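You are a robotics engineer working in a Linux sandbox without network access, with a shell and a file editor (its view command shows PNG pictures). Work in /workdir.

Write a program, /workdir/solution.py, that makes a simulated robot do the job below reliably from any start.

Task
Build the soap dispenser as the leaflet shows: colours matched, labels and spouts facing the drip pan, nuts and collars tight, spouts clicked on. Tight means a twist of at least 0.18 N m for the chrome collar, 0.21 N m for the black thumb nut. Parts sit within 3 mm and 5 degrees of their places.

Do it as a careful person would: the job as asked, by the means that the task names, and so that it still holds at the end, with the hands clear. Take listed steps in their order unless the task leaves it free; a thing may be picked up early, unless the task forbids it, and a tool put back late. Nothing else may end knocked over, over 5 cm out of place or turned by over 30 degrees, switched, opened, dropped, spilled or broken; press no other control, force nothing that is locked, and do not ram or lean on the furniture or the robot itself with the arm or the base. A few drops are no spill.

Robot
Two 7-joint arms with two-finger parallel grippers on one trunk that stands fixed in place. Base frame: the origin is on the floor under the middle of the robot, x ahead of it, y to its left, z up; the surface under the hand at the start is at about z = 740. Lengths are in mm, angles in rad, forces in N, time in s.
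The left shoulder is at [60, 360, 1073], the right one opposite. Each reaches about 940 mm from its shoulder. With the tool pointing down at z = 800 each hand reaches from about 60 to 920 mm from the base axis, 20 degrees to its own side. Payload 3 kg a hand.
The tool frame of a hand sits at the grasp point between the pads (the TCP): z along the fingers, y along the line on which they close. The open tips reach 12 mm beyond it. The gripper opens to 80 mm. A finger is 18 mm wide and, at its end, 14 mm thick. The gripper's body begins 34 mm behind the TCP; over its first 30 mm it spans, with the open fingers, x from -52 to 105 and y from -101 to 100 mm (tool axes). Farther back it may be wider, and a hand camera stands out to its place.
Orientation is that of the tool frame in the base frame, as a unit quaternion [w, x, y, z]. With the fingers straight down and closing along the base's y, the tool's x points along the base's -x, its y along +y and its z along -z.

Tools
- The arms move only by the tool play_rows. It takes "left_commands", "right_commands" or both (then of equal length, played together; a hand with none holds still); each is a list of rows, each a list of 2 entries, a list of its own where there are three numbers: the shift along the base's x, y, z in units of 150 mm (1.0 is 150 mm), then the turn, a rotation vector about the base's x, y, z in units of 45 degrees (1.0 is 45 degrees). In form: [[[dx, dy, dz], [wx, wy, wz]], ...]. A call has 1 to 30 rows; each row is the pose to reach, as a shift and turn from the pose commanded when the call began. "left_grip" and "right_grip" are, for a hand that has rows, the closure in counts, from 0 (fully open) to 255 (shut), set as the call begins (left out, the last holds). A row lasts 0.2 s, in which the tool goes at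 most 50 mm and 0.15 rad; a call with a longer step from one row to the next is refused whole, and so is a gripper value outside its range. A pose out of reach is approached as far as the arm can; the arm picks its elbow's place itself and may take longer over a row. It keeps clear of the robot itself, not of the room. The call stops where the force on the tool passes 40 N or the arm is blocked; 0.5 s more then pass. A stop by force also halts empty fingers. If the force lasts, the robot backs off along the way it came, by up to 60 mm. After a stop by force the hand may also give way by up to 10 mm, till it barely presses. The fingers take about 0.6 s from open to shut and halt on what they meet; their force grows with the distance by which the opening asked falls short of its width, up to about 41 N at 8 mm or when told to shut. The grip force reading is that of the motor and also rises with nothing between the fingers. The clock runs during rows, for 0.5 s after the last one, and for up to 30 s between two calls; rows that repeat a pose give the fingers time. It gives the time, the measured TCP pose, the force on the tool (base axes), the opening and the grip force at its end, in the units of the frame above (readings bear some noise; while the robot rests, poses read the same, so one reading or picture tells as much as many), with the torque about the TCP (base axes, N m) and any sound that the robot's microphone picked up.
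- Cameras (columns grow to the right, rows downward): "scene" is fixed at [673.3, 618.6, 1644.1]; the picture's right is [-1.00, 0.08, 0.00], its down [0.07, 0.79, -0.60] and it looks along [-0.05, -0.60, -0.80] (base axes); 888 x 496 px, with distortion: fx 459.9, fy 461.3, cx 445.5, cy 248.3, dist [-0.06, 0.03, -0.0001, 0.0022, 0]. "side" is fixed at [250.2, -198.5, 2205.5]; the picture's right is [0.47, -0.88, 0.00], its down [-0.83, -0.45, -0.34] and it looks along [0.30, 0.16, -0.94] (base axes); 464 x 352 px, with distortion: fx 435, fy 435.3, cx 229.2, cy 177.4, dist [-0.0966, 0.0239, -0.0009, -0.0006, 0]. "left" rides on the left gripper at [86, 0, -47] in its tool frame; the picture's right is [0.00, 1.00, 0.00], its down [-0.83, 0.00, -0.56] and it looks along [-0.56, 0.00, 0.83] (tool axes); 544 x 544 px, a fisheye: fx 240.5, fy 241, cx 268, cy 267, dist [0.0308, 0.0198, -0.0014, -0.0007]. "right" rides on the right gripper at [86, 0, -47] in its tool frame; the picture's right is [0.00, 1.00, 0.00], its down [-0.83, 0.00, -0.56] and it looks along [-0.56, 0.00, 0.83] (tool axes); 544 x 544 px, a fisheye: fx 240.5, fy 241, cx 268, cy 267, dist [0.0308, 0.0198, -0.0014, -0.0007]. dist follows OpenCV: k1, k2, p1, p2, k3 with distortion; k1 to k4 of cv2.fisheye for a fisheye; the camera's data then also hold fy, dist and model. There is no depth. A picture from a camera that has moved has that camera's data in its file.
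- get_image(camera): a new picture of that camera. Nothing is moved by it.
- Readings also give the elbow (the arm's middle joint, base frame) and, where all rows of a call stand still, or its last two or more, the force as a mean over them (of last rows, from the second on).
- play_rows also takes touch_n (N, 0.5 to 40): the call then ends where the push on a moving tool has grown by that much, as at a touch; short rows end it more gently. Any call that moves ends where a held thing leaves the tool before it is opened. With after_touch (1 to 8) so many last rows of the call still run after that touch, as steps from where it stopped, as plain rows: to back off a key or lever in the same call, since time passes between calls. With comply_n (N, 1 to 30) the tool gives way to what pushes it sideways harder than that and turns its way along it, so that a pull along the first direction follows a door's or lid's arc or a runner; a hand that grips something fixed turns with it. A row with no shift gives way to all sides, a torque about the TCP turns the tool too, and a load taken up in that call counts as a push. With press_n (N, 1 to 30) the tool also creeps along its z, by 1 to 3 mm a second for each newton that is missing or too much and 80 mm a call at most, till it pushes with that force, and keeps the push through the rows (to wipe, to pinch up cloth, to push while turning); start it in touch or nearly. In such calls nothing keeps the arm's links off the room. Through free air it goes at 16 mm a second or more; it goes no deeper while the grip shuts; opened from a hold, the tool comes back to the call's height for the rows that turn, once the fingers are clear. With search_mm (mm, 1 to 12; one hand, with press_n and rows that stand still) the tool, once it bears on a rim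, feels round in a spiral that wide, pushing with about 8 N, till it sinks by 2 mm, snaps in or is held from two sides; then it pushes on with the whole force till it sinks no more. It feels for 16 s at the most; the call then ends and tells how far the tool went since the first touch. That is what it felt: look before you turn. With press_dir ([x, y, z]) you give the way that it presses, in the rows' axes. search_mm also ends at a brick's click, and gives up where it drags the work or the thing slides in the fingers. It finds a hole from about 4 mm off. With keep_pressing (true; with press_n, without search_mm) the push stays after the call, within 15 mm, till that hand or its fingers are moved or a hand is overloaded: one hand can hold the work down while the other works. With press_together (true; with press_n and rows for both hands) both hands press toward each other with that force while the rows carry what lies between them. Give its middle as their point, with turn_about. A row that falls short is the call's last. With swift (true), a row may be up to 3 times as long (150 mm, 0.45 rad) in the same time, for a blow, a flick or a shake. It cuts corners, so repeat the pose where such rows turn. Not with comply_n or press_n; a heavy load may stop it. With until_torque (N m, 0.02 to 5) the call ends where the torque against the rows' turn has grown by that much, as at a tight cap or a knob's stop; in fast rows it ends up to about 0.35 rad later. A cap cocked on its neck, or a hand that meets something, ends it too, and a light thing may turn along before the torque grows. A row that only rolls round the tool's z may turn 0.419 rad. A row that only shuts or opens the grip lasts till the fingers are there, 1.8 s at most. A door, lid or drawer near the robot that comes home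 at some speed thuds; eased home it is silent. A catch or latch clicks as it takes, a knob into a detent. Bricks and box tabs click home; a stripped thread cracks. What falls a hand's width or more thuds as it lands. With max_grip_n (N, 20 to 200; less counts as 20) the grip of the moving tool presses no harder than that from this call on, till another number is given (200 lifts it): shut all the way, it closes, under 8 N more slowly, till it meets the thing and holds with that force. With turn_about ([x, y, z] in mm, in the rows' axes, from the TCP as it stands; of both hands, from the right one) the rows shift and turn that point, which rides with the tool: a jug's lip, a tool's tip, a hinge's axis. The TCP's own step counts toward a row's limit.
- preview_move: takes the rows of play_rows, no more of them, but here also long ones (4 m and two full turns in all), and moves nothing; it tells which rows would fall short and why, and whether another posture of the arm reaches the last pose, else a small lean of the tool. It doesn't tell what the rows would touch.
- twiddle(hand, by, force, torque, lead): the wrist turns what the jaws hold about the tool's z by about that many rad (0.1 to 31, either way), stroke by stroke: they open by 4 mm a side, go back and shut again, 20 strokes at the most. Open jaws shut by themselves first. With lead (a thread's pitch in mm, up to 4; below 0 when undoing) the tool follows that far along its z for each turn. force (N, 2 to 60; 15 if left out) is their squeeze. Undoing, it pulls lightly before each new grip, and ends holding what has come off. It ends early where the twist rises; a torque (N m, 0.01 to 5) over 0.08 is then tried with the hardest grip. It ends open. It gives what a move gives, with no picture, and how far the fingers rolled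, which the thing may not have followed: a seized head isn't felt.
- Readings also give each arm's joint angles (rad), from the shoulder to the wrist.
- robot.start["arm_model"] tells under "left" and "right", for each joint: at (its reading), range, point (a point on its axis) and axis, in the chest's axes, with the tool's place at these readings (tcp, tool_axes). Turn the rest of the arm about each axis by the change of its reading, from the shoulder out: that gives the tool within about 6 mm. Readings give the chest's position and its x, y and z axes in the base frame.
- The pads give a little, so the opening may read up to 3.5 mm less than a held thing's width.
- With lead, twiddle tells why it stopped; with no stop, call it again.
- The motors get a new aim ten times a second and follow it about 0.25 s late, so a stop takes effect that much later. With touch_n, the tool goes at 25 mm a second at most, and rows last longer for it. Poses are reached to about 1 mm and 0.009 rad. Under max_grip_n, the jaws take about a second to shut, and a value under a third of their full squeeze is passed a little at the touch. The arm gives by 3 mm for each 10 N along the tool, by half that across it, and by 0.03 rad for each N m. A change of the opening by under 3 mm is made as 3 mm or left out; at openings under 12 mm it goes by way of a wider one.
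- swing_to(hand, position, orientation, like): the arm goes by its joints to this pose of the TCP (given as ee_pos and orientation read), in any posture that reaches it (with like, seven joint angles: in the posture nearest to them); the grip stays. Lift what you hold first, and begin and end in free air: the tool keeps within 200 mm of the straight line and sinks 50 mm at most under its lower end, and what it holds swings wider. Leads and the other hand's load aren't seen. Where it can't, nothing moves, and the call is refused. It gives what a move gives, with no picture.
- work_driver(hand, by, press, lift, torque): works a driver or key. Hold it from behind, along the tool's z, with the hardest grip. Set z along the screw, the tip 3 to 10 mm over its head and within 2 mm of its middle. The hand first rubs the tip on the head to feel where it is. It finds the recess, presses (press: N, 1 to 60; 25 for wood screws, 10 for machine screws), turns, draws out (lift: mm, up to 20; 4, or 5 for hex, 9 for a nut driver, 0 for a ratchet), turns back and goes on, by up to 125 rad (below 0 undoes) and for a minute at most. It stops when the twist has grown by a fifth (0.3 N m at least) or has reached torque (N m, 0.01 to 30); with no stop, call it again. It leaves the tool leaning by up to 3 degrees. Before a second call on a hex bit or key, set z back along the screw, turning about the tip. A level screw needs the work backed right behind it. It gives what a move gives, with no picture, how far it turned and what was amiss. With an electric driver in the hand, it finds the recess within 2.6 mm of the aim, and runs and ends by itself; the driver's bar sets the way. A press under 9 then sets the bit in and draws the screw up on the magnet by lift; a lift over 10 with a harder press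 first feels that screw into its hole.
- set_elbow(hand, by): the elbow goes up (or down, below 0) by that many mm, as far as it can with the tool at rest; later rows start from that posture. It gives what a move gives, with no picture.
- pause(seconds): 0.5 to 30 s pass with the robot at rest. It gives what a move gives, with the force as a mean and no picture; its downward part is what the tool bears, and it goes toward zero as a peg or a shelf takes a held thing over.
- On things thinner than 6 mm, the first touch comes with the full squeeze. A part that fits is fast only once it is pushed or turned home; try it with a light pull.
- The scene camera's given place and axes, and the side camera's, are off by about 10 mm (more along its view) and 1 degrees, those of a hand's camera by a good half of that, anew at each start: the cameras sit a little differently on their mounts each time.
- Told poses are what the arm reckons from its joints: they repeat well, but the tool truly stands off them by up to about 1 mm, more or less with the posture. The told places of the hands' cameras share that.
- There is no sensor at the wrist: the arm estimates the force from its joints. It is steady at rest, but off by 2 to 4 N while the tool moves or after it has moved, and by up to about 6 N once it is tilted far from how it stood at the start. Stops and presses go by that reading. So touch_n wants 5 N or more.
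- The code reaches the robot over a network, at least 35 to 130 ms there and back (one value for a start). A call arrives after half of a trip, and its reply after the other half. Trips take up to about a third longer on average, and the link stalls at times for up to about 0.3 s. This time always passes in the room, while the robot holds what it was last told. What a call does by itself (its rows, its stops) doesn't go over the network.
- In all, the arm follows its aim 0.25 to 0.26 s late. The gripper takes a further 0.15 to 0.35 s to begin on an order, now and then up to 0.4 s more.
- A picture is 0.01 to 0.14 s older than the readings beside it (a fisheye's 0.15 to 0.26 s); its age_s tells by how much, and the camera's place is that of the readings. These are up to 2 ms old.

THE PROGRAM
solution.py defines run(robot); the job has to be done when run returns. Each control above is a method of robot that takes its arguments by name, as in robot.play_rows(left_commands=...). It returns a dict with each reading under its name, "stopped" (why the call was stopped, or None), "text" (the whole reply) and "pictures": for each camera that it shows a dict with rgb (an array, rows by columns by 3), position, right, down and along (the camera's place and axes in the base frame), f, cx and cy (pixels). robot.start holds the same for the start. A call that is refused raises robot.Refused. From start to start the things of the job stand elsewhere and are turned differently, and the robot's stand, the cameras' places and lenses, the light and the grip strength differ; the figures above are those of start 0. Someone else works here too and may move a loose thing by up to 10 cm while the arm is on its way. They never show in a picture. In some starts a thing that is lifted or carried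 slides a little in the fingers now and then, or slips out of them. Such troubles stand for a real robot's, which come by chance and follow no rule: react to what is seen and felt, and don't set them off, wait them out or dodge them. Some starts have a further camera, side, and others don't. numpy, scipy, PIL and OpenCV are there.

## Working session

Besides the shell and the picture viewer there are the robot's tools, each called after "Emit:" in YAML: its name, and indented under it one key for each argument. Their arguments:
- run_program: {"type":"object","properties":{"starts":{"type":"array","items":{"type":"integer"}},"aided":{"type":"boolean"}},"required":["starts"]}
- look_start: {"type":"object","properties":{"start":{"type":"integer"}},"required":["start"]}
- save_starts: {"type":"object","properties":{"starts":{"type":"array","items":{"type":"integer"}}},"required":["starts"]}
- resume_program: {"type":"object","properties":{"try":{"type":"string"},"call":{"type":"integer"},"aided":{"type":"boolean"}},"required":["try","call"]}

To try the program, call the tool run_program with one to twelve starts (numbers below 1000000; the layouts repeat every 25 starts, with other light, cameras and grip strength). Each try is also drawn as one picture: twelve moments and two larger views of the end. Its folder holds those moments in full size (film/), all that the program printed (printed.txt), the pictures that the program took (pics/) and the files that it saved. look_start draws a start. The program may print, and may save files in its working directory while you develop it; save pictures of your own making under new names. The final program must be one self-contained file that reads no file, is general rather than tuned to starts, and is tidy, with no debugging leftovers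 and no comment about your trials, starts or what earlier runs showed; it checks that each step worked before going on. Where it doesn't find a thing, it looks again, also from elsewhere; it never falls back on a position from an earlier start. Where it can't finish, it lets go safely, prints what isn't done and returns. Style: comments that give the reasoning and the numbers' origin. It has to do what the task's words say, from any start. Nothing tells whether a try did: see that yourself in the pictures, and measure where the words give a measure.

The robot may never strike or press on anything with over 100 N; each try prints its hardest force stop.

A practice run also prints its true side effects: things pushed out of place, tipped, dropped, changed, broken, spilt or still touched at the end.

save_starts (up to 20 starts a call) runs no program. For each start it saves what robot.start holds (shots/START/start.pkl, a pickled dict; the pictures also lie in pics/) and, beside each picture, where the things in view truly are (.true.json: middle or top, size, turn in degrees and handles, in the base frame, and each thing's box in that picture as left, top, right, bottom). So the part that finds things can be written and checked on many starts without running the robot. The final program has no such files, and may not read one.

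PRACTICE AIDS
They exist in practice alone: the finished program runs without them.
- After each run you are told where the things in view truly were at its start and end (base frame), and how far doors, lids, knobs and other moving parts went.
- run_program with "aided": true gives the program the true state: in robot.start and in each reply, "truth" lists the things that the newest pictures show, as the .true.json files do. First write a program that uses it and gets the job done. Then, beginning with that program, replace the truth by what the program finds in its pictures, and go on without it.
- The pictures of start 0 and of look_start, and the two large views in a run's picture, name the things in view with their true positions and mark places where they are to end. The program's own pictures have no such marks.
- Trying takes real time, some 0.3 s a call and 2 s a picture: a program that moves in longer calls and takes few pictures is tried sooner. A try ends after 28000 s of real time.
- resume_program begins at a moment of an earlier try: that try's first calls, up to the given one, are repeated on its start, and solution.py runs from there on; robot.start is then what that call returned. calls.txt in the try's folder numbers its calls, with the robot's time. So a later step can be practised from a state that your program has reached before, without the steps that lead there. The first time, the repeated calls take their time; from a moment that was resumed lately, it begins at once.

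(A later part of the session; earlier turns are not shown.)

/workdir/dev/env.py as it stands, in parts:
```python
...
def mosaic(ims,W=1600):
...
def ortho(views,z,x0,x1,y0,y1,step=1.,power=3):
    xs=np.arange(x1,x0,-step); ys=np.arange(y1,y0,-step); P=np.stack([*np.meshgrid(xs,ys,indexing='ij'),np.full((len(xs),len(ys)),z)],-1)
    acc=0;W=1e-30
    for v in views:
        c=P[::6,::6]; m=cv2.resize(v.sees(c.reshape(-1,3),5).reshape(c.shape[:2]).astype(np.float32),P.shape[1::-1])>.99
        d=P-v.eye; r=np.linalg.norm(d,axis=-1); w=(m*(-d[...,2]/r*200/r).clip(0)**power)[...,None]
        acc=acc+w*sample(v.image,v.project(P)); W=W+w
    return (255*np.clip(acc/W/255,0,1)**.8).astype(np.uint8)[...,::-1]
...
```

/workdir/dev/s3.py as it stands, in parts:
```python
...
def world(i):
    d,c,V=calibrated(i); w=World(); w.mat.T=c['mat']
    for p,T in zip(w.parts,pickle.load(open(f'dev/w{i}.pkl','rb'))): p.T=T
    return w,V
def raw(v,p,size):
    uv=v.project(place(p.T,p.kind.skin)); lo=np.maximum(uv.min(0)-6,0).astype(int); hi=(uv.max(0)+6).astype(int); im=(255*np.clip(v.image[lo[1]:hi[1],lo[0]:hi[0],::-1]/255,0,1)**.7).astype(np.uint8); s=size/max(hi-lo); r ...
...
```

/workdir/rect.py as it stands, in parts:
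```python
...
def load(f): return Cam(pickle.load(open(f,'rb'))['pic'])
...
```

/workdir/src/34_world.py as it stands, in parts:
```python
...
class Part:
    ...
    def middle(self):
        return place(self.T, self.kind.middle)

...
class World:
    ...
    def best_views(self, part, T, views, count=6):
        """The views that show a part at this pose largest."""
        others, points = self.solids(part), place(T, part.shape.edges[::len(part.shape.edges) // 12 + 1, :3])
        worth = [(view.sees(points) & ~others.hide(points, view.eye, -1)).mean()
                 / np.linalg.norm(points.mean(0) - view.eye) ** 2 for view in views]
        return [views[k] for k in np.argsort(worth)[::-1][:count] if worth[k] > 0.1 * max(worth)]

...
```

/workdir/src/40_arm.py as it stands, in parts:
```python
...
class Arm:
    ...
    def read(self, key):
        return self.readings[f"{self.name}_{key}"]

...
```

View /workdir/start0/pics/000_scene.png

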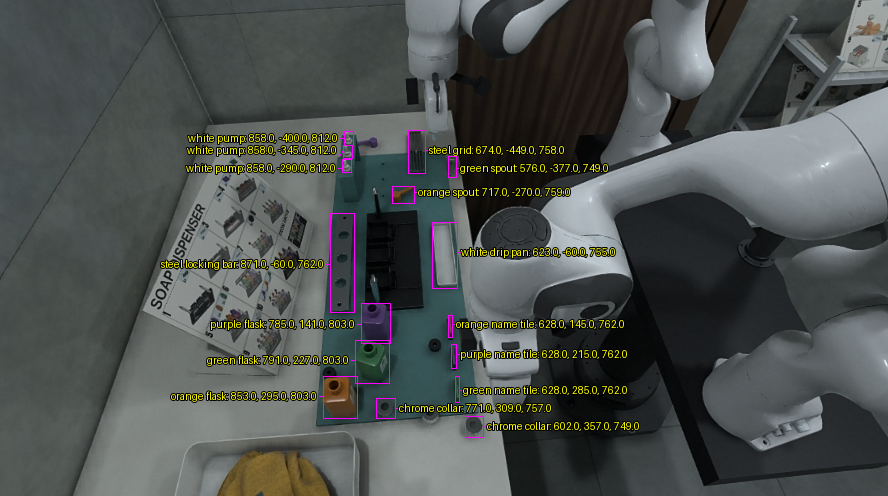

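```bash
cd /workdir; cat xp.py; cat arm0.py | head -90; for f in e6.py e7.py e8.py e9.py; do echo "## $f"; cat $f; done | cut -c1-260
```

```text
import pickle,time
SH={'left':np.array([60,360,1073.]),'right':np.array([60,-360,1073.])}
DOWN=turn(Y,180)
def margin(h,T):
    z=T[:3,2]; f=T[:3,3]-207*z-SH[h]; a=f@z; r=np.linalg.norm(f-a*z)
    return 719.3-np.hypot(a,r-88)
def P(p,yaw=0,tilt=0,roll=0): return shift(p)@turn(Z,yaw)@turn(X,roll)@turn(Y,-tilt)@DOWN
class Arms:
    def __init__(s,robot):
        s.r=robot; s.last=robot.start if "left_orientation" in robot.start else robot.pause(seconds=.5); s.cmd={h:s.pose(h) for h in SH}
    def pose(s,h):
        q=s.last[h+'_orientation']; return pose(s.last[h+'_ee_pos'],Rotation.from_quat([*q[1:],q[0]]).as_matrix())
    def say(s,h,tag=''):
        L=s.last; T=s.pose(h)
        extra={k:v for k,v in L.items() if not k.startswith(('left_','right_','chest','truth','pictures','text')) and 'joints allow' not in k and v is not None and not k.startswith('stopped in')}; extra={k:str(v)[:70] for k,v in extra.items()}
        print(tag,h[0],T[:3,3].round(1),'d',(T[:3,3]-s.cmd[h][:3,3]).round(1),'F',L[h+'_wrist_force'],'M',L[h+'_ft_torque'],'gap',L[h+'_finger_gap'],L[h+'_finger_force'],extra)
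    def go(s,h,T=None,v=45,w=0.14,gap=None,hold=0,tag=None,**kw):
        T=s.cmd[h] if T is None else T
        if margin(h,T)<2: print('UNREACHABLE',margin(h,T)); raise SystemExit
        while True:
            C=s.cmd[h]; dp=T[:3,3]-C[:3,3]; rv=rotation_vector(T@inverse(C)); n=max(1,int(np.ceil(max(np.linalg.norm(dp)/v,np.linalg.norm(rv)/w)))); m=min(n,30-hold)
            rows=[[(dp*k/n/150).tolist(),(rv*k/n/(np.pi/4)).tolist()] for k in range(1,m+1)]
            if m==n: rows+=[rows[-1]]*hold
            a={h+'_commands':rows}
            if gap is not None: a[h+'_grip']=int(round(255*(1-gap/80)))
            s.last=s.r.play_rows(**a,**kw)
            s.cmd[h]=pose(C[:3,3]+dp*m/n,Rotation.from_rotvec(rv*m/n).as_matrix()@C[:3,:3])
            odd=s.last['stopped'] or 'short' in s.last['text'] or 'press_n' in kw or 'comply_n' in kw
            if odd or (tag and m==n): s.say(h,tag or '')
            if odd: s.cmd[h]=s.pose(h); return s.last
            if m==n: return s.last
    def by(s,h,*d,**kw): return s.go(h,shift(*d)@s.cmd[h],**kw)
    def over(s,h,T,z=900,**kw):
        C=s.cmd[h]; z=max(z,T[2,3])
        if C[2,3]<z: s.by(h,0,0,z-C[2,3])
        s.go(h,shift(0,0,z-T[2,3])@T,**kw)
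    def pic(s,cam,name):
        r=s.r.get_image(camera=cam); pickle.dump({'pic':dict(r['pictures'][cam]),'read':{k:v for k,v in s.last.items() if k!='pictures'},'truth':r.get('truth')},open(name+'.pkl','wb'))
        return r
    def truth(s,r,name):
        print('   truth',[(t['name'],t['centre'],t['yaw'],t['tilt']) for t in r.get('truth',[]) if name in t['name']])
def roll(A,h,ang,step=.4,lead=0,hold=0,tag='roll',**kw):
    n=max(1,int(np.ceil(abs(ang)/step))); C=A.cmd[h]; z=C[:3,2]
    rows=[[(z*lead*ang*k/n/2/np.pi/150).tolist(),(z*ang*k/n/(np.pi/4)).tolist()] for k in range(1,n+1)]; rows+=[rows[-1]]*hold
    j0=A.last[h+'_joint angles'][6]
    A.last=A.r.play_rows(**{h+'_commands':rows},**kw)
    A.cmd[h]=C@turn(Z,np.degrees(ang))@shift(0,0,lead*ang/2/np.pi)
    L=A.last; odd=L['stopped'] or 'short' in L['text'] or 'press_n' in kw
    if tag: print(tag,'t',L['t'],'dj %.3f'%(L[h+'_joint angles'][6]-j0),'j',L[h+'_joint angles'][6],L[h+'_ee_pos'],'F',L[h+'_wrist_force'],'Mz',L[h+'_ft_torque'][2],'gap',L[h+'_finger_gap'],str(L['stopped'])[:90],odd_keys(L))
    if odd: A.cmd[h]=A.pose(h)
    return L
def mz(A,h,tag): 
    L=A.last; print(tag,'t',L['t'],'j',L[h+'_joint angles'][6],'F',L[h+'_wrist_force'],'Mz',L[h+'_ft_torque'][2],'gap',L[h+'_finger_gap'],L[h+'_finger_force'],odd_keys(L))
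def odd_keys(L): return [l[:100] for l in L['text'].split('\n') if not l.startswith(('left','right','chest','truth','t:','stopped'))]
class Arms:
    def __init__(s,robot):
        s.r=robot; s.last=robot.start; s.cmd={}
        for h in('left','right'): s.sync(h)
        s.n=0
    def pose(s,h): return np.array(s.last[h+'_ee_pos'],float),q2R(s.last[h+'_orientation'])
    def sync(s,h): s.cmd[h]=s.pose(h)
    def rows(s,h,p,R,v=45,w=0.14,hold=0):
        p0,R0=s.cmd[h]; dp=np.array(p,float)-p0; rv=Rot.from_matrix(R@R0.T).as_rotvec()
        n=max(1,int(np.ceil(max(np.linalg.norm(dp)/v,np.linalg.norm(rv)/w))))
        return dp,rv,n
    def go(s,h,p=None,R=None,v=45,w=0.14,grip=None,hold=0,verbose=False,**kw):
        p=s.cmd[h][0] if p is None else np.array(p,float); R=s.cmd[h][1] if R is None else R
        while True:
            p0,R0=s.cmd[h]
            dp,rv,n=s.rows(h,p,R,v,w); m=min(n,30-hold)
            rows=[[(dp*k/n/150).tolist(),(rv*k/n/(np.pi/4)).tolist()] for k in range(1,m+1)]
            if m==n: rows+=[rows[-1]]*hold
            a={h+'_commands':rows}
            if grip is not None: a[h+'_grip']=int(grip)
            t=time.time()
            s.last=s.r.play_rows(**a,**kw)
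            if verbose: print(s.last['text'],list(s.last.get('pictures',{})),time.time()-t)
            if s.last['stopped']:
                print('STOP',s.last['stopped']); s.sync(h); return s.last
            s.cmd[h]=(p0+dp*m/n,Rot.from_rotvec(rv*m/n).as_matrix()@R0)
            if m==n:
                pp,RR=s.pose(h); e=np.linalg.norm(pp-p); er=np.linalg.norm(Rot.from_matrix(RR@R.T).as_rotvec())
                if e>2.5 or er>0.03 or 'short' in s.last['text']:
                    print('off',h,(pp-p).round(1),round(er,3),[(k,v) for k,v in s.last.items() if 'short' in k or 'note' in k or 'short' in str(v) and k!='text'])
                    if 'short' in s.last['text']: s.sync(h)
                return s.last
    def pic(s,cam,name=None):
        r=s.r.get_image(camera=cam); p=r['pictures'][cam]
        if name: pickle.dump({'pic':dict(p),'read':{k:v for k,v in r.items() if k!='pictures'}},open(name+'.pkl','wb'))
        return Cam(p)

SH={'left':np.array([60,360,1073.]),'right':np.array([60,-360,1073.])}
def margin(h,p,R):
    z=R[:,2]; f=np.array(p)-207*z-SH[h]; a=f@z; r=np.linalg.norm(f-a*z)
    return 719.3-np.hypot(a,r-88)
def lookat(T,d,yaw,tilt):
    """tool pose with camera axis through T at distance d; tilt>0 leans the tool's z toward the camera's view"""
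    R=Rz(yaw)@Ry(-tilt)@DOWN
    ax=R@np.array([-0.563,0,0.8265]); c=np.array(T,float)-d*ax
    return c-R@np.array([86,0,-47.]),R
## e6.py
def run(robot):
    A=Arms(robot); R,L='right','left'; t0=time.time(); y0=-59.4
    A.go(L,P((500,400,1000)))
    # pan
    T=P((623-22,y0,765),90); A.over(R,T,850,gap=18); A.go(R,T,v=30); A.go(R,gap=0,tag='pan'); A.by(R,0,0,40); A.by(R,90,0,0); A.by(R,0,0,-22); A.by(R,0,0,-8,v=3,touch_n=6); A.go(R,gap=12); A.by(R,0,0,150)
    # bar
    A.go(R,P((700,y0-36,950),179,0))
    T=shift(871.6,y0-36,760)@P((0,0,0),180,-21)@shift(0,0,-12)
    A.go(R,T@shift(0,0,-130),gap=58); A.go(R,T@shift(0,0,-10),v=40); A.go(R,T,v=5); A.go(R,gap=0,tag='bar')
    A.go(R,T@shift(0,0,-150),v=30); Q=shift(608-871,0,-12)@T; A.go(R,shift(0,0,140)@Q); A.go(R,shift(0,0,8)@Q,v=40); A.by(R,0,0,-14,v=3,touch_n=6,tag='down'); A.go(R,gap=58); A.by(R,0,0,120); A.truth(A.pic(R,'bar_staged'),'bar')
    A.go(R,P((520,-300,950),90))
    def flask(h,p,yaw,til,q,qyaw,name):
        T=P(p,yaw,til); A.over(h,T,920,gap=45); A.go(h,T,v=30); A.go(h,gap=0,tag='shut')
        A.by(h,0,0,125,v=40)
        Q=P(q,qyaw,til); A.over(h,Q,980); A.go(h,shift(0,0,24)@Q,v=40,hold=1); A.go(h,shift(0,0,3)@Q,v=10,hold=1)
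        A.by(h,0,0,-8,v=3,touch_n=6,tag='down'); A.go(h,gap=45); A.by(h,0,0,60)
    flask(L,(791,227.8,854),-23.5,20,(783,12.6,866),0,'green')
    flask(L,(853,295.8,854),0,20,(783,-59.4,866),0,'orange')
    flask(L,(785,141.8,852),0,0,(656,-60,852),-171.3,'purple')
    A.over(L,P((560,300,980)),980)
    flask(R,(656,-60,852),0,0,(783,-131.6,864),0,'purple'); A.truth(A.pic(R,'flasks'),'flask')
    T=P((608,y0-36,748+12.6),90); A.over(R,T,930,gap=56); A.go(R,shift(0,0,8)@T); A.go(R,T,v=3,touch_n=6,tag='at bar'); A.go(R,gap=0,tag='shut'); A.truth(A.pic(R,'bar_grip'),'bar')
    A.by(R,0,0,135,v=30,hold=2,tag='lift'); A.truth(A.pic(R,'bar_held'),'bar'); A.by(R,175,0,0,v=30); A.by(R,0,0,-8,hold=2,tag='over'); A.truth(A.pic(R,'bar_over'),'bar')
    A.by(R,0,0,-30,v=2,touch_n=6,tag='down'); A.truth(A.pic(R,'bar_down'),'bar')
    print('wall',time.time()-t0)
## e7.py
def run(robot):
    A=Arms(robot); R,L='right','left'; t0=time.time(); y0=-59.4
    def tw(h,**k):
        A.last=robot.twiddle(hand=h,**k); A.say(h,'twiddle'); print(A.last['text'][:0], [l for l in A.last['text'].split('\n') if not l.startswith(('left_','right_','chest','truth'))][:6]); A.cmd[h]=A.pose(h)
    A.go(R,gap=56); A.by(R,0,0,90); A.go(R,P((600,-330,980)))
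    # nut
    T=P((664,186.5,763),0); A.over(L,T,860,gap=40); A.go(L,shift(0,0,30)@T); A.pic(L,'nut_pre'); A.go(L,T,v=15); A.go(L,gap=0,tag='nut'); A.by(L,0,0,140); A.pic(L,'nut_held')
    Q=P((783,y0+130,890),0); A.over(L,Q,903); A.go(L,Q); A.pic(L,'nut_over'); A.pic('scene','nut_over_s')
    A.by(L,0,0,-20,v=2,touch_n=6,tag='down'); A.pic(L,'nut_down')
    tw(L,by=6,force=15,lead=1.5); A.pic(L,'nut_tw1')
    tw(L,by=31,force=15,torque=0.3,lead=1.5); A.pic(L,'nut_tw2')
    print('wall',time.time()-t0)
## e8.py
def run(robot):
    A=Arms(robot); h='left'; A.cmd[h]=pose((783,70.4,871.9),A.cmd[h][:3,:3]); A.cmd[h]=about(A.cmd[h][:3,3],swing(A.cmd[h][:3,2],-Z))@A.cmd[h]
    for k in range(5):
        roll(A,h,A.last[h+'_joint angles'][6]-1.4,.41,tag='back')
        A.go(h,gap=0); mz(A,h,'shut')
        for i in range(4):
            L=roll(A,h,1.1,.3,1.25,until_torque=.3)
            if L['stopped']: break
        if L['stopped']:
            A.go(h,gap=36); mz(A,h,'open'); A.pic(h,'nut_tight'); roll(A,h,-1,tag='back'); A.go(h,gap=0); mz(A,h,'shut'); break
        A.go(h,gap=36); mz(A,h,'open')
    for k in range(12):
        roll(A,h,.04,tag='inc')
    A.go(h,gap=36); mz(A,h,'open'); A.pic(h,'nut_end')
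## e9.py
def run(robot):
    A=Arms(robot); R,L='right','left'; y0=-59.2; h=L
    A.by(L,0,0,80); A.go(L,P((640,330,960),0))
    T=P((858,-289.5,867),0,8); A.over(R,T,930,gap=24); A.pic(R,'pump_pre'); A.go(R,T,v=20); A.go(R,gap=0,tag='pump'); A.by(R,0,0,125,v=25); A.pic(R,'pump_held')
    Q=P((783,y0,992),0,8); A.go(R,Q,hold=1); A.pic(R,'pump_over'); A.by(R,0,0,-60,v=10,tag='in'); A.by(R,0,0,-44,v=4,touch_n=6,tag='down'); A.pic(R,'pump_down'); A.go(R,gap=30); A.by(R,0,0,60); A.pic(R,'pump_set')
    A.go(R,P((600,-330,960)))
    h=R
    T=P((771,309.6,748+18),0); A.over(L,T,900,gap=48); A.go(L,shift(0,0,35)@T); A.pic(L,'col_pre'); A.go(L,T,v=15); A.go(L,gap=0,tag='collar'); A.by(L,0,0,100); A.pic(L,'col_held')
    Q=P((640,-5,766),0); A.go(L,P((640,200,900))); A.over(L,Q,900); A.go(L,shift(0,0,5)@Q); A.by(L,0,0,-9,v=3,touch_n=6,tag='stage'); A.go(L,gap=48); A.by(L,0,0,150); A.go(L,P((600,330,960)))
    A.over(R,Q,900,gap=48); A.go(R,Q,v=25); A.go(R,gap=0,tag='collar'); A.by(R,0,0,170)
    Q=P((783,y0,930),0); A.go(R,Q,hold=1); A.pic(R,'col_over'); A.by(R,0,0,-56,v=4,touch_n=6,tag='down'); A.pic(R,'col_down')
    for k in range(6):
        A.go(h,gap=44); roll(A,h,-(A.last[h+'_joint angles'][6]+3.0),.41,tag='back'); A.pic(h,f'col_{k}')
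        A.go(h,gap=0); mz(A,h,'shut')
        for i in range(2):
            M=roll(A,h,2.2,.3,2.0,until_torque=.3)
            if M['stopped']: break
        if M['stopped']: break
    for k in range(8): roll(A,h,.04,tag='inc')
    A.go(h,gap=44); mz(A,h,'open'); A.pic(h,'col_end'); A.by(R,0,0,60); A.pic(R,'col_set')
    T=P((735,-257.5,748+20),33); A.go(R,P((700,-250,950),33)); A.over(R,T,900,gap=38); A.go(R,shift(0,0,35)@T); A.pic(R,'sp_pre'); A.go(R,T,v=15); A.go(R,gap=0,tag='spout'); A.by(R,0,0,170); A.pic(R,'sp_held')
    Q=P((783,y0,930),0); A.go(R,Q,hold=1); A.pic(R,'sp_over'); A.by(R,0,0,-30,v=2,touch_n=6,tag='down'); print(odd_keys(A.last)); A.pic(R,'sp_down')
    for k in range(10): A.by(R,0,0,-1.5,hold=1,tag='push'); print(odd_keys(A.last))
    A.pic(R,'sp_pushed')
```

```bash
cd /workdir; python - <<'E'
import pickle,numpy as np
s=pickle.load(open('shots/0/start.pkl','rb'))
for k,v in s.items():
    if k in('pictures',): print(k,{c:list(p) for c,p in v.items()}); continue
    print(k,str(v)[:900])
E
cat runs/012_start0/printed.txt | cut -c1-300 | head -70
```

```text
stopped None
text t: 0.0
left_ee_pos: [581.1, 326.5, 1015.5]
left_orientation: [0.0, 0.0, 1.0, 0.0]
left_wrist_force: [0.0, 0.0, 0.0]
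left_ft_torque: [0.0, 0.0, 0.0]
left_finger_gap: 80.0
left_finger_force: 0.1
left_joint angles: [0.049, -0.01, 0.016, 2.234, 0.0, 0.918, 0.065]
left_elbow: [138.8, 355.1, 1390.2]
right_ee_pos: [634.4, -144.7, 1091.7]
right_orientation: [0.0, -0.001, 1.0, 0.0]
right_wrist_force: [0.0, 0.0, 0.0]
right_ft_torque: [0.0, 0.0, 0.0]
right_finger_gap: 80.0
right_finger_force: 0.1
right_joint angles: [0.269, 0.185, 0.098, 1.777, -0.019, 1.182, 0.37]
right_elbow: [191.9, -315.1, 1367.9]
chest position: [-0.1, -0.2, 1072.9]
chest axes: [[1.0, 0.0, 0.0], [0.0, 1.0, 0.0], [0.0, 0.0, 1.0]]
t 0.0
left_ee_pos [581.1, 326.5, 1015.5]
left_orientation [0.0, 0.0, 1.0, 0.0]
left_wrist_force [0.0, 0.0, 0.0]
left_ft_torque [0.0, 0.0, 0.0]
left_finger_gap 80.0
left_finger_force 0.1
left_joint angles [0.049, -0.01, 0.016, 2.234, 0.0, 0.918, 0.065]
left_elbow [138.8, 355.1, 1390.2]
right_ee_pos [634.4, -144.7, 1091.7]
right_orientation [0.0, -0.001, 1.0, 0.0]
right_wrist_force [0.0, 0.0, 0.0]
right_ft_torque [0.0, 0.0, 0.0]
right_finger_gap 80.0
right_finger_force 0.1
right_joint angles [0.269, 0.185, 0.098, 1.777, -0.019, 1.182, 0.37]
right_elbow [191.9, -315.1, 1367.9]
chest position [-0.1, -0.2, 1072.9]
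chest axes [[1.0, 0.0, 0.0], [0.0, 1.0, 0.0], [0.0, 0.0, 1.0]]
pictures {'scene': ['position', 'right', 'down', 'along', 'f', 'cx', 'cy', 'fy', 'dist', 'model', 'age_s', 'rgb'], 'right': ['position', 'right', 'down', 'along', 'f', 'cx', 'cy', 'fy', 'dist', 'model', 'age_s', 'rgb'], 'left': ['position', 'right', 'down', 'along', 'f', 'cx', 'cy', 'fy', 'dist', 'model', 'age_s', 'rgb'], 'side': ['position', 'right', 'down', 'along', 'f', 'cx', 'cy', 'fy', 'dist', 'model', 'age_s', 'rgb']}
arm_model {'left': {'at': [0.04887, -0.01134, 0.01501, 2.23455, 0.00017, 0.91822, 0.06405], 'range': [[-2.86234, 2.86234], [-1.72788, 1.72788], [-2.86234, 2.86234], [0.10472, 3.03687], [-2.86234, 2.86234], [-0.57596, 3.12414], [-3.64774, 2.07694]], 'point': [[60.0, 360.0, 0.0], [60.0, 360.0, 0.0], [56.4, 360.2, 316.0], [138.8, 354.9, 316.9], [493.3, 332.2, 149.3], [493.3, 332.2, 149.3], [581.1, 326.6, 42.4]], 'axis': [[0.0, 0.0, -1.0], [0.0488, 0.9988, 0.0], [0.0113, -0.0006, -0.9999], [0.0639, 0.998, 0.0002], [-0.793, 0.0507, 0.6071], [0.0638, 0.998, 0.0], [-0.0002, 0.0, 1.0]], 'slides': [False, False, False, False, False, False, False], 'tcp': [581.1, 326.6, -57.6], 'tool_axes': [[-1.0, -0.0003, -0.0002], [-0.0003, 1.0, 0.0], [0.0002, 0.0, -1.0]]}, 'right': {'at': [0.26808, 0.185, 0.09774, 1.77657, -0.01972, 1.18176, 0.37036], 'range': [[-2.86234, 2.86234], [-1.72788, 1.72788], [-2.86234, 2.8623
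pump r [ 858.1 -289.2  867.7] d [0.1 0.3 0.7] F [-1.1, 0.4, 3.2] M [-0.17, 0.02, -0.09] gap 7.0 41.1 {'t': '291.3'}
in r [783.4 -59.3 931.9] d [ 0.4 -0.1 -0.1] F [-0.1, 0.9, 1.0] M [0.02, 0.07, 0.02] gap 7.0 41.2 {'t': '297.1'}
down r [783.  -59.7 896.6] d [ 0.  -0.5  8.6] F [-1.4, 0.2, 2.2] M [-0.09, 0.04, -0.11] gap 7.0 40.9 {'stopped': 'stopped in row 11 (right hand): the force on the tool changed by as mu', 't': '299.9'}
collar l [771.3 309.2 766.8] d [ 0.3 -0.4  0.8] F [-1.0, 0.0, -1.7] M [0.18, -0.16, -0.06] gap 33.3 41.0 {'t': '311.7'}
stage l [639.9  -4.9 766.5] d [-0.1  0.1  4.5] F [-1.3, 0.8, -1.0] M [0.21, -0.15, 0.05] gap 33.3 41.1 {'stopped': 'stopped in row 3 (left hand): the force on the tool changed by as much', 't': '319.1'}
collar r [639.6  -4.2 765.8] d [-0.4  0.8 -0.2] F [0.3, 0.4, 1.2] M [0.0, -0.01, -0.02] gap 33.3 41.4 {'t': '329.4'}
down r [784.3 -58.5 891.2] d [ 1.3  0.7 17.2] F [-0.3, -0.1, 1.9] M [-0.01, 0.02, -0.01] gap 33.3 40.7 {'stopped': 'stopped in row 12 (right hand): the force on the tool changed by as mu', 't': '335.5'}
back t 339.3 dj -3.279 j -2.843 [782.6, -57.9, 889.9] F [0.5, 0.3, 1.1] Mz -0.05 gap 44.2 None []
shut t 341.1 j -2.838 F [0.7, 0.2, 1.5] Mz -0.02 gap 32.3 41.1 []
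roll t 343.3 dj 2.110 j -0.728 [782.5, -58.4, 888.8] F [-3.1, -1.9, 1.1] Mz -0.01 gap 32.3 None []
roll t 345.5 dj 2.072 j 1.344 [782.6, -58.5, 887.7] F [-1.1, -1.2, 0.8] Mz -0.09 gap 32.3 None []
back t 349.6 dj -4.126 j -2.786 [783.0, -59.1, 888.7] F [-1.1, 0.5, -0.1] Mz -0.08 gap 44.2 None []
shut t 351.2 j -2.787 F [-1.0, 0.5, 1.4] Mz -0.03 gap 32.6 40.3 []
roll t 353.4 dj 2.108 j -0.679 [782.6, -58.8, 887.8] F [-0.4, 0.4, 1.6] Mz -0.05 gap 32.6 None []
roll t 356.0 dj 2.077 j 1.398 [782.0, -58.7, 886.6] F [-1.6, -1.7, 1.1] Mz 0.05 gap 32.6 None []
back t 360.2 dj -4.173 j -2.777 [783.2, -58.4, 887.9] F [-0.2, 0.3, 0.5] Mz -0.13 gap 43.8 None []
shut t 362.0 j -2.766 F [0.5, -0.6, 1.2] Mz -0.1 gap 32.6 40.8 []
roll t 364.6 dj 2.089 j -0.677 [782.4, -58.7, 886.2] F [-0.7, 0.7, 1.3] Mz -0.09 gap 32.6 None []
roll t 366.7 dj 1.695 j 1.018 [782.3, -58.7, 885.8] F [0.5, -0.7, 1.4] Mz -0.14 gap 32.6 stopped in row 8 (right hand): the torque grew by the amount asked; the commanded pose is  []
inc t 367.5 dj 0.034 j 1.052 [782.2, -58.9, 885.8] F [-0.5, -0.2, 1.4] Mz -0.05 gap 32.6 None []
inc t 368.4 dj 0.020 j 1.072 [782.4, -58.9, 885.8] F [-0.2, -0.3, 3.2] Mz 0.37 gap 32.6 None []
inc t 369.2 dj 0.042 j 1.114 [782.4, -59.1, 885.8] F [-0.6, 0.0, 1.3] Mz 0.39 gap 32.6 None []
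inc t 369.9 dj 0.040 j 1.154 [782.8, -59.3, 885.8] F [-0.3, -1.2, 2.6] Mz 0.35 gap 32.6 None []
inc t 370.9 dj 0.042 j 1.196 [782.4, -58.8, 885.9] F [-0.2, -1.0, 3.1] Mz 0.26 gap 32.6 None []
inc t 371.6 dj 0.036 j 1.232 [781.9, -58.7, 886.0] F [0.5, -0.2, 2.1] Mz 0.26 gap 32.6 None []
inc t 372.4 dj 0.037 j 1.269 [781.9, -58.8, 885.9] F [-0.3, 0.4, 1.2] Mz 0.2 gap 32.6 None []
inc t 373.2 dj 0.040 j 1.309 [782.0, -59.0, 885.9] F [0.1, 0.2, 0.0] Mz 0.15 gap 32.3 None []
open t 374.4 j 1.318 F [-0.6, 0.0, -0.1] Mz -0.08 gap 44.2 0.0 []
spout r [ 734.3 -258.1  767.5] d [-0.7 -0.6 -0.5] F [-0.9, 0.7, 2.4] M [-0.18, -0.21, -0.02] gap 23.0 41.0 {'t': '383.6'}
down r [782.7 -59.  919.6] d [-0.3  0.2 19.6] F [-0.1, 0.2, 2.7] M [-0.1, 0.09, 0.06] gap 23.0 41.0 {'stopped': 'stopped in row 9 (right hand): the force on the tool changed by as muc', 't': '389.3'}
[]
push r [782.5 -59.2 919.4] d [-0.2 -0.2  1.3] F [-0.6, 0.4, 4.6] M [-0.13, 0.04, 0.07] gap 23.0 41.0 {'t': '390.4'}
[]
push r [782.6 -59.1 919.3] d [-0.1 -0.1  2.7] F [-0.9, 0.1, 6.0] M [-0.13, 0.06, 0.06] gap 23.0 40.9 {'t': '391.4'}
[]
push r [782.8 -59.  919.1] d [0.1 0.  4. ] F [-1.2, -0.1, 7.5] M [-0.14, 0.07, 0.07] gap 23.0 40.7 {'t': '392.4'}
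[]
push r [782.8 -59.2 913.3] d [ 0.1 -0.2 -0.3] F [-0.7, 0.2, 0.2] M [-0.15, -0.07, 0.05] gap 23.0 40.8 {'t': '393.4'}
[]
push r [782.8 -59.1 912.3] d [ 0.1 -0.1  0.2] F [-0.6, 0.2, 0.7] M [-0.17, -0.05, 0.07] gap 23.0 40.6 {'t': '394.4'}
[]
push r [782.8 -58.9 911.8] d [0.1 0.1 1.2] F [-1.3, -0.1, 4.1] M [-0.16, -0.06, 0.06] gap 23.0 41.3 {'t': '395.4'}
[]
push r [783.  -58.8 911.8] d [0.3 0.2 2.7] F [-1.7, -0.6, 6.2] M [-0.14, -0.1, 0.07] gap 23.0 40.4 {'t': '396.4'}
[]
push r [782.7 -59.3 911.6] d [ 0.  -0.3  4. ] F [-1.8, 0.1, 7.5] M [-0.13, -0.09, 0.06] gap 23.0 41.2 {'t': '397.4'}
[]
push r [783.1 -59.1 911.6] d [ 0.4 -0.1  5.5] F [-2.2, -0.8, 9.1] M [-0.17, -0.07, 0.09] gap 23.0 41.2 {'t': '398.4'}
[]
push r [783.1 -59.1 910.6] d [ 0.4 -0.1  6. ] F [-4.7, -1.5, 11.5] M [-0.21, 0.04, 0.04] gap 23.0 41.3 {'t': '399.4', 'heard': 'snap'}
['heard: snap']
```

```bash
cd /workdir; sleep 330; cat v/all.txt; ls v/d*.png | wc -l
```

```text
26
```

```bash
cd /workdir; cat v/all.txt; for r in 009 010 011; do echo "## $r"; cut -c1-420 runs/${r}_start0/printed.txt | tail -32; done
```

```text
0 33s gspo 0.65/0.41/0.22 r1 t90 | bnut 0.47/0.11/0.45 | bnut 0.45/0.00/0.25 | col 0.74/0.00/0.31 d88
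1 32s col 0.72/0.00/0.44 t17 d215
2 32s col 0.63/0.00/0.00 t30 d170
3 31s bnut 0.53/0.26/0.24 t4 | col 0.67/0.00/0.45 d124
4 30s pfla 0.63/0.00/0.14 t10 | bnut 0.52/0.25/0.31 | col 0.62/0.00/0.43 t19 d147
5 26s bnut 0.52/0.24/0.28 | col 0.66/0.00/0.43
6 32s gspo 0.38/0.18/0.02 | pspo 0.49/0.24/0.20 | col 0.71/0.00/0.44
7 36s ofla 0.72/0.00/0.06 r1 t90 | gspo 0.47/0.27/0.00 | bnut 0.41/0.00/0.24 | col 0.70/0.00/0.46 d58
8 33s col 0.72/0.00/0.43 t21 d77
9 33s gspo 0.66/0.43/0.24 r1 t90 | bnut 0.57/0.27/0.30 t3 | col 0.81/0.00/0.41
10 34s gspo 0.35/0.00/0.00 t20 | bnut 0.47/0.29/0.23 | col 0.67/0.00/0.45 t18
11 30s pan 0.81/0.00/0.72 t16 | pspo 0.63/0.40/0.00 t4 | bnut 0.54/0.23/0.22 t4 | col 0.45/0.00/0.44 d313
12 28s pfla 0.63/0.00/0.06 t12 | pan 0.84/0.00/0.47 d9 | gri 0.50/0.00/0.21 t14 | gspo 0.48/0.27/0.21 | pspo 0.47/0.30/0.00 r2 t90 | bnut 0.42/0.00/0.23 | col 0.67/0.00/0.45
13 32s pfla 0.64/0.00/0.07 t13 | col 0.61/0.00/0.00 t17
14 30s bnut 0.49/0.14/0.49 | bnut 0.49/0.22/0.27 | col 0.69/0.00/0.39
15 32s bnut 0.48/0.28/0.40 t44 | col 0.39/0.00/0.00 d194
16 35s pfla 0.69/0.00/0.17 t16 | gspo 0.43/0.19/0.00 t23 | bnut 0.57/0.27/0.31 | col 0.71/0.00/0.41 d172
17 34s t0.44 | pfla 0.70/0.00/0.26 t12 | pan 0.85/0.00/0.43 t2 | gri 0.48/0.00/0.15 | gspo 0.48/0.22/0.15 | bnut 0.49/0.17/0.21 | col 0.80/0.00/0.46
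18 36s bnut 0.45/0.00/0.44 | col 0.69/0.00/0.00 t26
19 36s pspo 0.69/0.43/0.00 r1 t90 | bnut 0.47/0.20/0.24 t4 | col 0.77/0.00/0.46
20 34s bnut 0.57/0.22/0.52 t4 | bnut 0.52/0.20/0.32 | col 0.77/0.00/0.43
21 32s pfla 0.62/0.00/0.04 t12 | col 0.70/0.00/0.43 t19
22 34s gspo 0.58/0.39/0.00 t24 | bnut 0.50/0.20/0.38 | bnut 0.45/0.27/0.29 r1 t90 | col 0.77/0.00/0.42 d103
23 34s t0.44 | t0.43 | gri 0.52/0.00/0.24 d8 | gspo 0.69/0.42/0.00 t1 | bnut 0.49/0.28/0.38 | bnut 0.38/0.00/0.30
24 26s bnut 0.50/0.28/0.28 | col 0.66/0.00/0.43 t20 d197
## 009
nut l [663.8 186.4 762.9] d [-0.2 -0.1 -0.1] F [-0.6, 0.9, 0.7] M [0.1, -0.2, 0.2] gap 26.6 40.5 {'t': '137.4'}
down l [783.2  70.4 877.4] d [ 0.2 -0.2  7.4] F [-1.7, 1.9, 0.6] M [0.01, -0.28, 0.02] gap 26.6 41.3 {'stopped': 'stopped in row 8 (left hand): the force on the tool changed by as much', 't': '143.4'}
twiddle l [783.1  69.6 875.8] d [-0.1 -0.8 -1.6] F [-0.6, 1.8, -0.4] M [-0.05, -0.19, 0.0] gap 41.9 0.1 {'t': '163.0', 'fingers rolled': '6.004', 'strokes': '3'}
 ['t: 163.0', 'fingers rolled: 6.004', 'strokes: 3']
twiddle l [782.8  70.5 871.9] d [-0.3  0.9 -3.9] F [-0.7, 1.4, -1.0] M [-0.03, -0.13, 0.09] gap 41.9 0.1 {'t': '226.8', 'fingers rolled': '16.755', 'strokes': '6'}
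 ['t: 226.8', 'fingers rolled: 16.755', 'strokes: 6']
wall 233.2174150943756
## 010
shut t 229.7 j -3.335 F [-0.8, 1.4, -1.0] Mz 0.08 gap 26.6 41.0 []
roll t 232.8 dj -0.313 j -3.648 [780.0, 65.6, 872.2] F [-5.0, -9.6, -0.9] Mz -0.13 gap 26.6 None []
open t 234.4 j -3.649 F [-1.0, 0.0, -0.9] Mz -0.08 gap 36.5 0.0 []
back t 236.6 dj 3.001 j -0.648 [782.9, 71.5, 872.3] F [-1.1, 1.4, -1.2] Mz -0.02 gap 36.5 None []
shut t 237.8 j -0.656 F [-3.6, -0.1, -0.9] Mz -0.03 gap 27.2 41.0 []
roll t 240.9 dj -2.983 j -3.639 [779.2, 64.0, 871.1] F [-6.1, -9.1, 2.1] Mz 0.06 gap 26.9 None []
open t 242.5 j -3.639 F [0.3, 2.0, 1.0] Mz 0.03 gap 35.8 0.1 []
back t 244.7 dj 2.993 j -0.646 [782.3, 71.5, 870.9] F [-2.2, -0.3, -1.7] Mz -0.06 gap 36.2 None []
shut t 245.9 j -0.66 F [-2.6, -1.7, -0.9] Mz -0.05 gap 26.6 41.3 []
roll t 247.4 dj -0.937 j -1.597 [783.0, 70.2, 870.6] F [-0.4, 2.6, -0.2] Mz 0.06 gap 26.6 stopped in row 3 (left hand): the torque grew by the amount asked; the commanded pose is n []
open t 248.6 j -1.599 F [-1.1, 2.8, -0.2] Mz 0.04 gap 36.5 0.1 []
shut t 249.8 j -1.599 F [-1.0, 2.8, -0.2] Mz 0.03 gap 26.6 41.1 []
inc t 250.6 dj -0.040 j -1.639 [783.0, 70.2, 870.6] F [-0.7, 1.3, -0.1] Mz 0.01 gap 26.6 None []
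inc t 251.4 dj -0.038 j -1.677 [783.1, 70.1, 870.6] F [-1.1, 1.4, 0.2] Mz 0.0 gap 26.6 None []
inc t 252.2 dj -0.047 j -1.724 [783.1, 70.1, 870.6] F [-0.4, 1.1, -0.3] Mz 0.1 gap 26.6 None []
inc t 253.0 dj -0.035 j -1.759 [783.1, 70.1, 870.6] F [-0.9, 2.0, 0.0] Mz -0.08 gap 26.6 None []
inc t 253.8 dj -0.040 j -1.799 [783.1, 70.0, 870.6] F [-0.9, 1.5, 1.4] Mz -0.04 gap 26.6 None []
inc t 254.6 dj -0.048 j -1.847 [783.2, 70.0, 870.6] F [-0.5, 0.9, 0.7] Mz -0.01 gap 26.6 None []
inc t 255.4 dj -0.034 j -1.881 [783.2, 70.0, 870.5] F [-0.8, -0.2, -0.1] Mz 0.04 gap 26.6 None []
inc t 256.2 dj -0.041 j -1.922 [783.2, 69.9, 870.5] F [-2.4, 0.1, -0.3] Mz 0.16 gap 26.6 None []
inc t 257.0 dj -0.047 j -1.969 [783.2, 69.9, 870.5] F [-1.1, 0.0, -0.3] Mz 0.04 gap 26.6 None []
inc t 257.8 dj -0.035 j -2.004 [783.3, 69.8, 870.5] F [-1.4, 0.8, 0.6] Mz -0.12 gap 26.6 None []
inc t 258.6 dj -0.035 j -2.039 [783.3, 69.8, 870.5] F [-0.8, 0.0, 1.2] Mz 0.09 gap 26.6 None []
inc t 259.4 dj -0.043 j -2.082 [783.3, 69.8, 870.5] F [-0.4, 0.3, 1.6] Mz 0.05 gap 26.6 None []
inc t 260.2 dj -0.040 j -2.122 [783.3, 69.7, 870.5] F [-0.4, -0.6, 1.1] Mz 0.1 gap 26.6 None []
inc t 261.0 dj -0.040 j -2.162 [783.3, 69.7, 870.5] F [-0.2, -1.3, 1.1] Mz 0.11 gap 26.6 None []
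open t 262.2 j -2.162 F [-1.1, 0.0, 1.0] Mz -0.01 gap 36.5 0.0 []
## 011
roll t 243.9 dj -1.032 j 0.113 [783.2, 70.3, 870.9] F [2.9, -0.4, 1.5] Mz 0.08 gap 27.2 None []
roll t 245.3 dj -1.029 j -0.916 [782.6, 69.7, 870.5] F [1.2, -2.1, -1.5] Mz 0.05 gap 27.2 None []
roll t 246.7 dj -1.037 j -1.953 [781.6, 70.0, 870.3] F [-4.6, -0.2, 0.4] Mz -0.06 gap 27.2 None []
roll t 248.1 dj -1.051 j -3.004 [782.0, 71.1, 869.9] F [-4.8, 1.2, -1.3] Mz 0.04 gap 27.2 None []
open t 249.8 j -3.005 F [-0.7, 0.3, -1.2] Mz 0.04 gap 36.2 0.1 []
back t 252.7 dj 4.162 j 1.157 [783.3, 70.5, 870.5] F [-0.3, 2.1, -0.1] Mz -0.06 gap 36.2 None []
shut t 253.9 j 1.148 F [-1.6, 3.2, 0.7] Mz 0.04 gap 26.6 41.0 []
roll t 255.3 dj -1.022 j 0.126 [783.3, 70.2, 869.9] F [-1.9, -1.4, -0.6] Mz 0.02 gap 26.6 None []
roll t 256.7 dj -1.034 j -0.908 [782.6, 70.0, 869.8] F [1.1, -3.2, 0.5] Mz 0.01 gap 26.6 None []
roll t 258.1 dj -1.040 j -1.948 [782.1, 70.3, 869.5] F [-3.2, -0.6, 0.1] Mz -0.09 gap 26.6 None []
roll t 259.5 dj -1.052 j -3.0 [782.1, 70.8, 869.4] F [-5.7, 0.9, 0.5] Mz 0.05 gap 26.6 None []
open t 260.7 j -2.995 F [0.2, 1.0, -0.1] Mz 0.14 gap 36.5 0.1 []
back t 263.6 dj 4.147 j 1.152 [782.9, 71.1, 869.4] F [-0.1, 0.8, 0.6] Mz -0.07 gap 36.5 None []
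shut t 264.8 j 1.15 F [-0.9, -0.1, 0.3] Mz -0.09 gap 26.9 40.9 []
roll t 266.6 dj -1.031 j 0.119 [782.6, 70.7, 869.5] F [-2.6, 0.3, -1.5] Mz 0.01 gap 26.9 None []
roll t 268.1 dj -0.850 j -0.731 [782.5, 70.9, 869.3] F [-2.5, 2.5, 0.6] Mz 0.01 gap 26.6 stopped in row 4 (left hand): the torque grew by the amount asked; the commanded pose is n []
open t 269.3 j -0.73 F [-1.4, 0.8, -0.8] Mz 0.03 gap 36.5 0.1 []
back t 270.6 dj 0.948 j 0.218 [782.5, 70.8, 869.3] F [-1.4, 0.7, 0.8] Mz -0.04 gap 36.5 None []
shut t 271.8 j 0.215 F [-1.1, 1.2, 0.1] Mz -0.03 gap 26.6 40.7 []
inc t 272.6 dj -0.033 j 0.182 [782.6, 70.7, 869.3] F [-2.7, 1.6, 1.7] Mz 0.11 gap 26.6 None []
inc t 273.4 dj -0.039 j 0.143 [782.6, 70.7, 869.3] F [-0.2, 0.1, 0.0] Mz 0.01 gap 26.6 None []
inc t 274.1 dj -0.038 j 0.105 [782.6, 70.7, 869.3] F [-1.7, 0.5, -0.5] Mz 0.18 gap 26.6 None []
inc t 274.9 dj -0.035 j 0.07 [782.6, 70.7, 869.3] F [-2.8, 2.9, 1.2] Mz 0.49 gap 26.6 None []
inc t 275.7 dj -0.039 j 0.031 [782.6, 70.7, 869.3] F [0.0, 0.4, 0.0] Mz 0.36 gap 26.6 None []
inc t 276.5 dj -0.036 j -0.005 [782.6, 70.7, 869.3] F [-2.7, 0.0, 1.0] Mz 0.25 gap 26.6 None []
inc t 277.3 dj -0.035 j -0.04 [782.6, 70.8, 869.3] F [0.2, -1.4, 0.4] Mz 0.38 gap 26.6 None []
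inc t 278.1 dj -0.035 j -0.075 [782.6, 70.8, 869.3] F [1.1, -0.3, -0.7] Mz 0.56 gap 26.6 None []
inc t 279.0 dj -0.038 j -0.113 [782.6, 70.8, 869.3] F [-0.8, 0.4, 0.1] Mz 0.28 gap 26.6 None []
inc t 279.8 dj -0.035 j -0.148 [782.6, 70.8, 869.3] F [-1.2, 3.3, 0.2] Mz 0.29 gap 26.6 None []
inc t 280.6 dj -0.039 j -0.187 [782.6, 70.8, 869.3] F [-2.8, 2.6, 0.1] Mz 0.58 gap 26.6 None []
inc t 281.4 dj -0.036 j -0.223 [782.7, 70.8, 869.3] F [-1.7, 2.4, 0.4] Mz 0.63 gap 26.9 None []
open t 282.5 j -0.241 F [-0.3, 3.1, -0.2] Mz 0.09 gap 36.8 0.0 []
```

```bash
cd /workdir; python - <<'E'
import cv2,numpy as np
cv2.imwrite('v/a.png',np.vstack([cv2.imread(f'v/d{i}.png') for i in (1,2,11,12,15,17,22,23)]))
E
cat dev/s4.py dev/s3.py
```

```text
exec(open('/workdir/dev/s3.py').read().split("if __name__")[0])
ims=[]
for a in sys.argv[1:]:
    i,n=a.split(':'); w,V=world(int(i)); p=[p for p in w.parts if p.name.replace(' ','_')==n][-1]
    for v in w.best_views(p,p.T,V,4): ims.append(label(overlay(v,[(p.shape,p.T)],370 if n in('grid','pan','leaflet') else 180,others=w.solids(p),pad=18),a))
cv2.imwrite('v/a.png',mosaic(ims,1500))
exec(open('/workdir/dev/env.py').read())
def world(i):
    d,c,V=calibrated(i); w=World(); w.mat.T=c['mat']
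    for p,T in zip(w.parts,pickle.load(open(f'dev/w{i}.pkl','rb'))): p.T=T
    return w,V
def raw(v,p,size):
    uv=v.project(place(p.T,p.kind.skin)); lo=np.maximum(uv.min(0)-6,0).astype(int); hi=(uv.max(0)+6).astype(int); im=(255*np.clip(v.image[lo[1]:hi[1],lo[0]:hi[0],::-1]/255,0,1)**.7).astype(np.uint8); s=size/max(hi-lo); return cv2.resize(im,None,fx=s,fy=s,interpolation=cv2.INTER_CUBIC)
if __name__=='__main__':
    ims=[]
    for i,k in((0,0),(0,1),(16,0),(22,0)):
        w,V=world(i); p=w.spouts[k]
        for v in w.best_views(p,p.T,V,7): ims.append(raw(v,p,200))
    for i in(0,9,16,22):
        w,V=world(i); ims.append(overlay(V[1],[(w.leaflet.shape,w.leaflet.T)],1.0,box=(80,230,450,420)))
    cv2.imwrite('v/a.png',mosaic(ims,1500))
```

View /workdir/v/a.png

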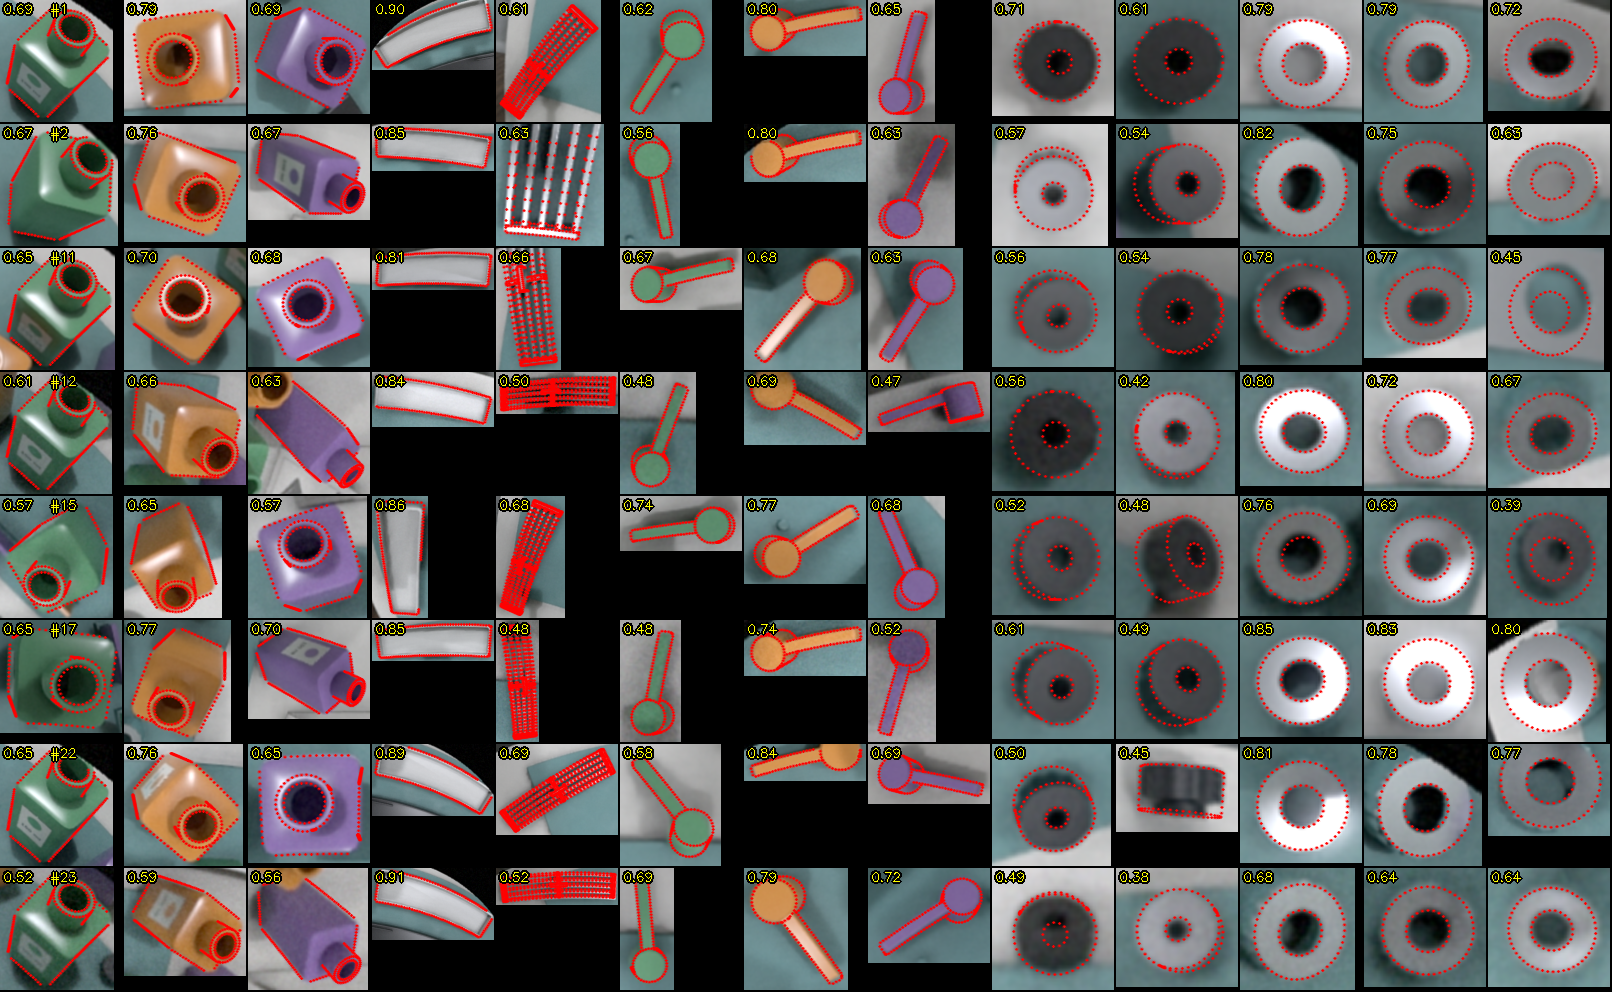

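```bash
cd /workdir; cat > dev/t1.py <<'E'
exec(open('/workdir/dev/s3.py').read().split("if __name__")[0])
ims=[]
w,V=world(22); p=w.nuts[1]
for v in w.best_views(p,p.T,V,7): ims.append(raw(v,p,200))
w,V=world(15); p=w.nuts[1]; print([q.T[:3,3] for q in w.nuts+w.collars],w.mat.T[:3,3])
for v in w.best_views(p,p.T,V,7): ims.append(raw(v,p,200))
for i in (15,11):
    w,V=world(i); y0=w.mat.T[1,3]; im=np.ascontiguousarray(ortho(V,760,540,1000,y0+100,y0+600,.66))
    for q in w.nuts+w.collars: cv2.circle(im,(int((y0+600-q.middle[1])/.66),int((1000-q.middle[0])/.66)),32,(0,0,255) if q in w.nuts else (255,0,0),1)
    ims.append(im)
cv2.imwrite('v/a.png',mosaic(ims,1540))
E
python dev/t1.py
```

```text
[array([801.41, 108.06, 748.01]), array([588.77, 277.78, 748.25]), array([747.99, 114.4 , 747.99]), array([671.79, 256.37, 748.01]), array([797.17, 108.57, 748.  ])] [ 747.55 -109.36  748.  ]
```

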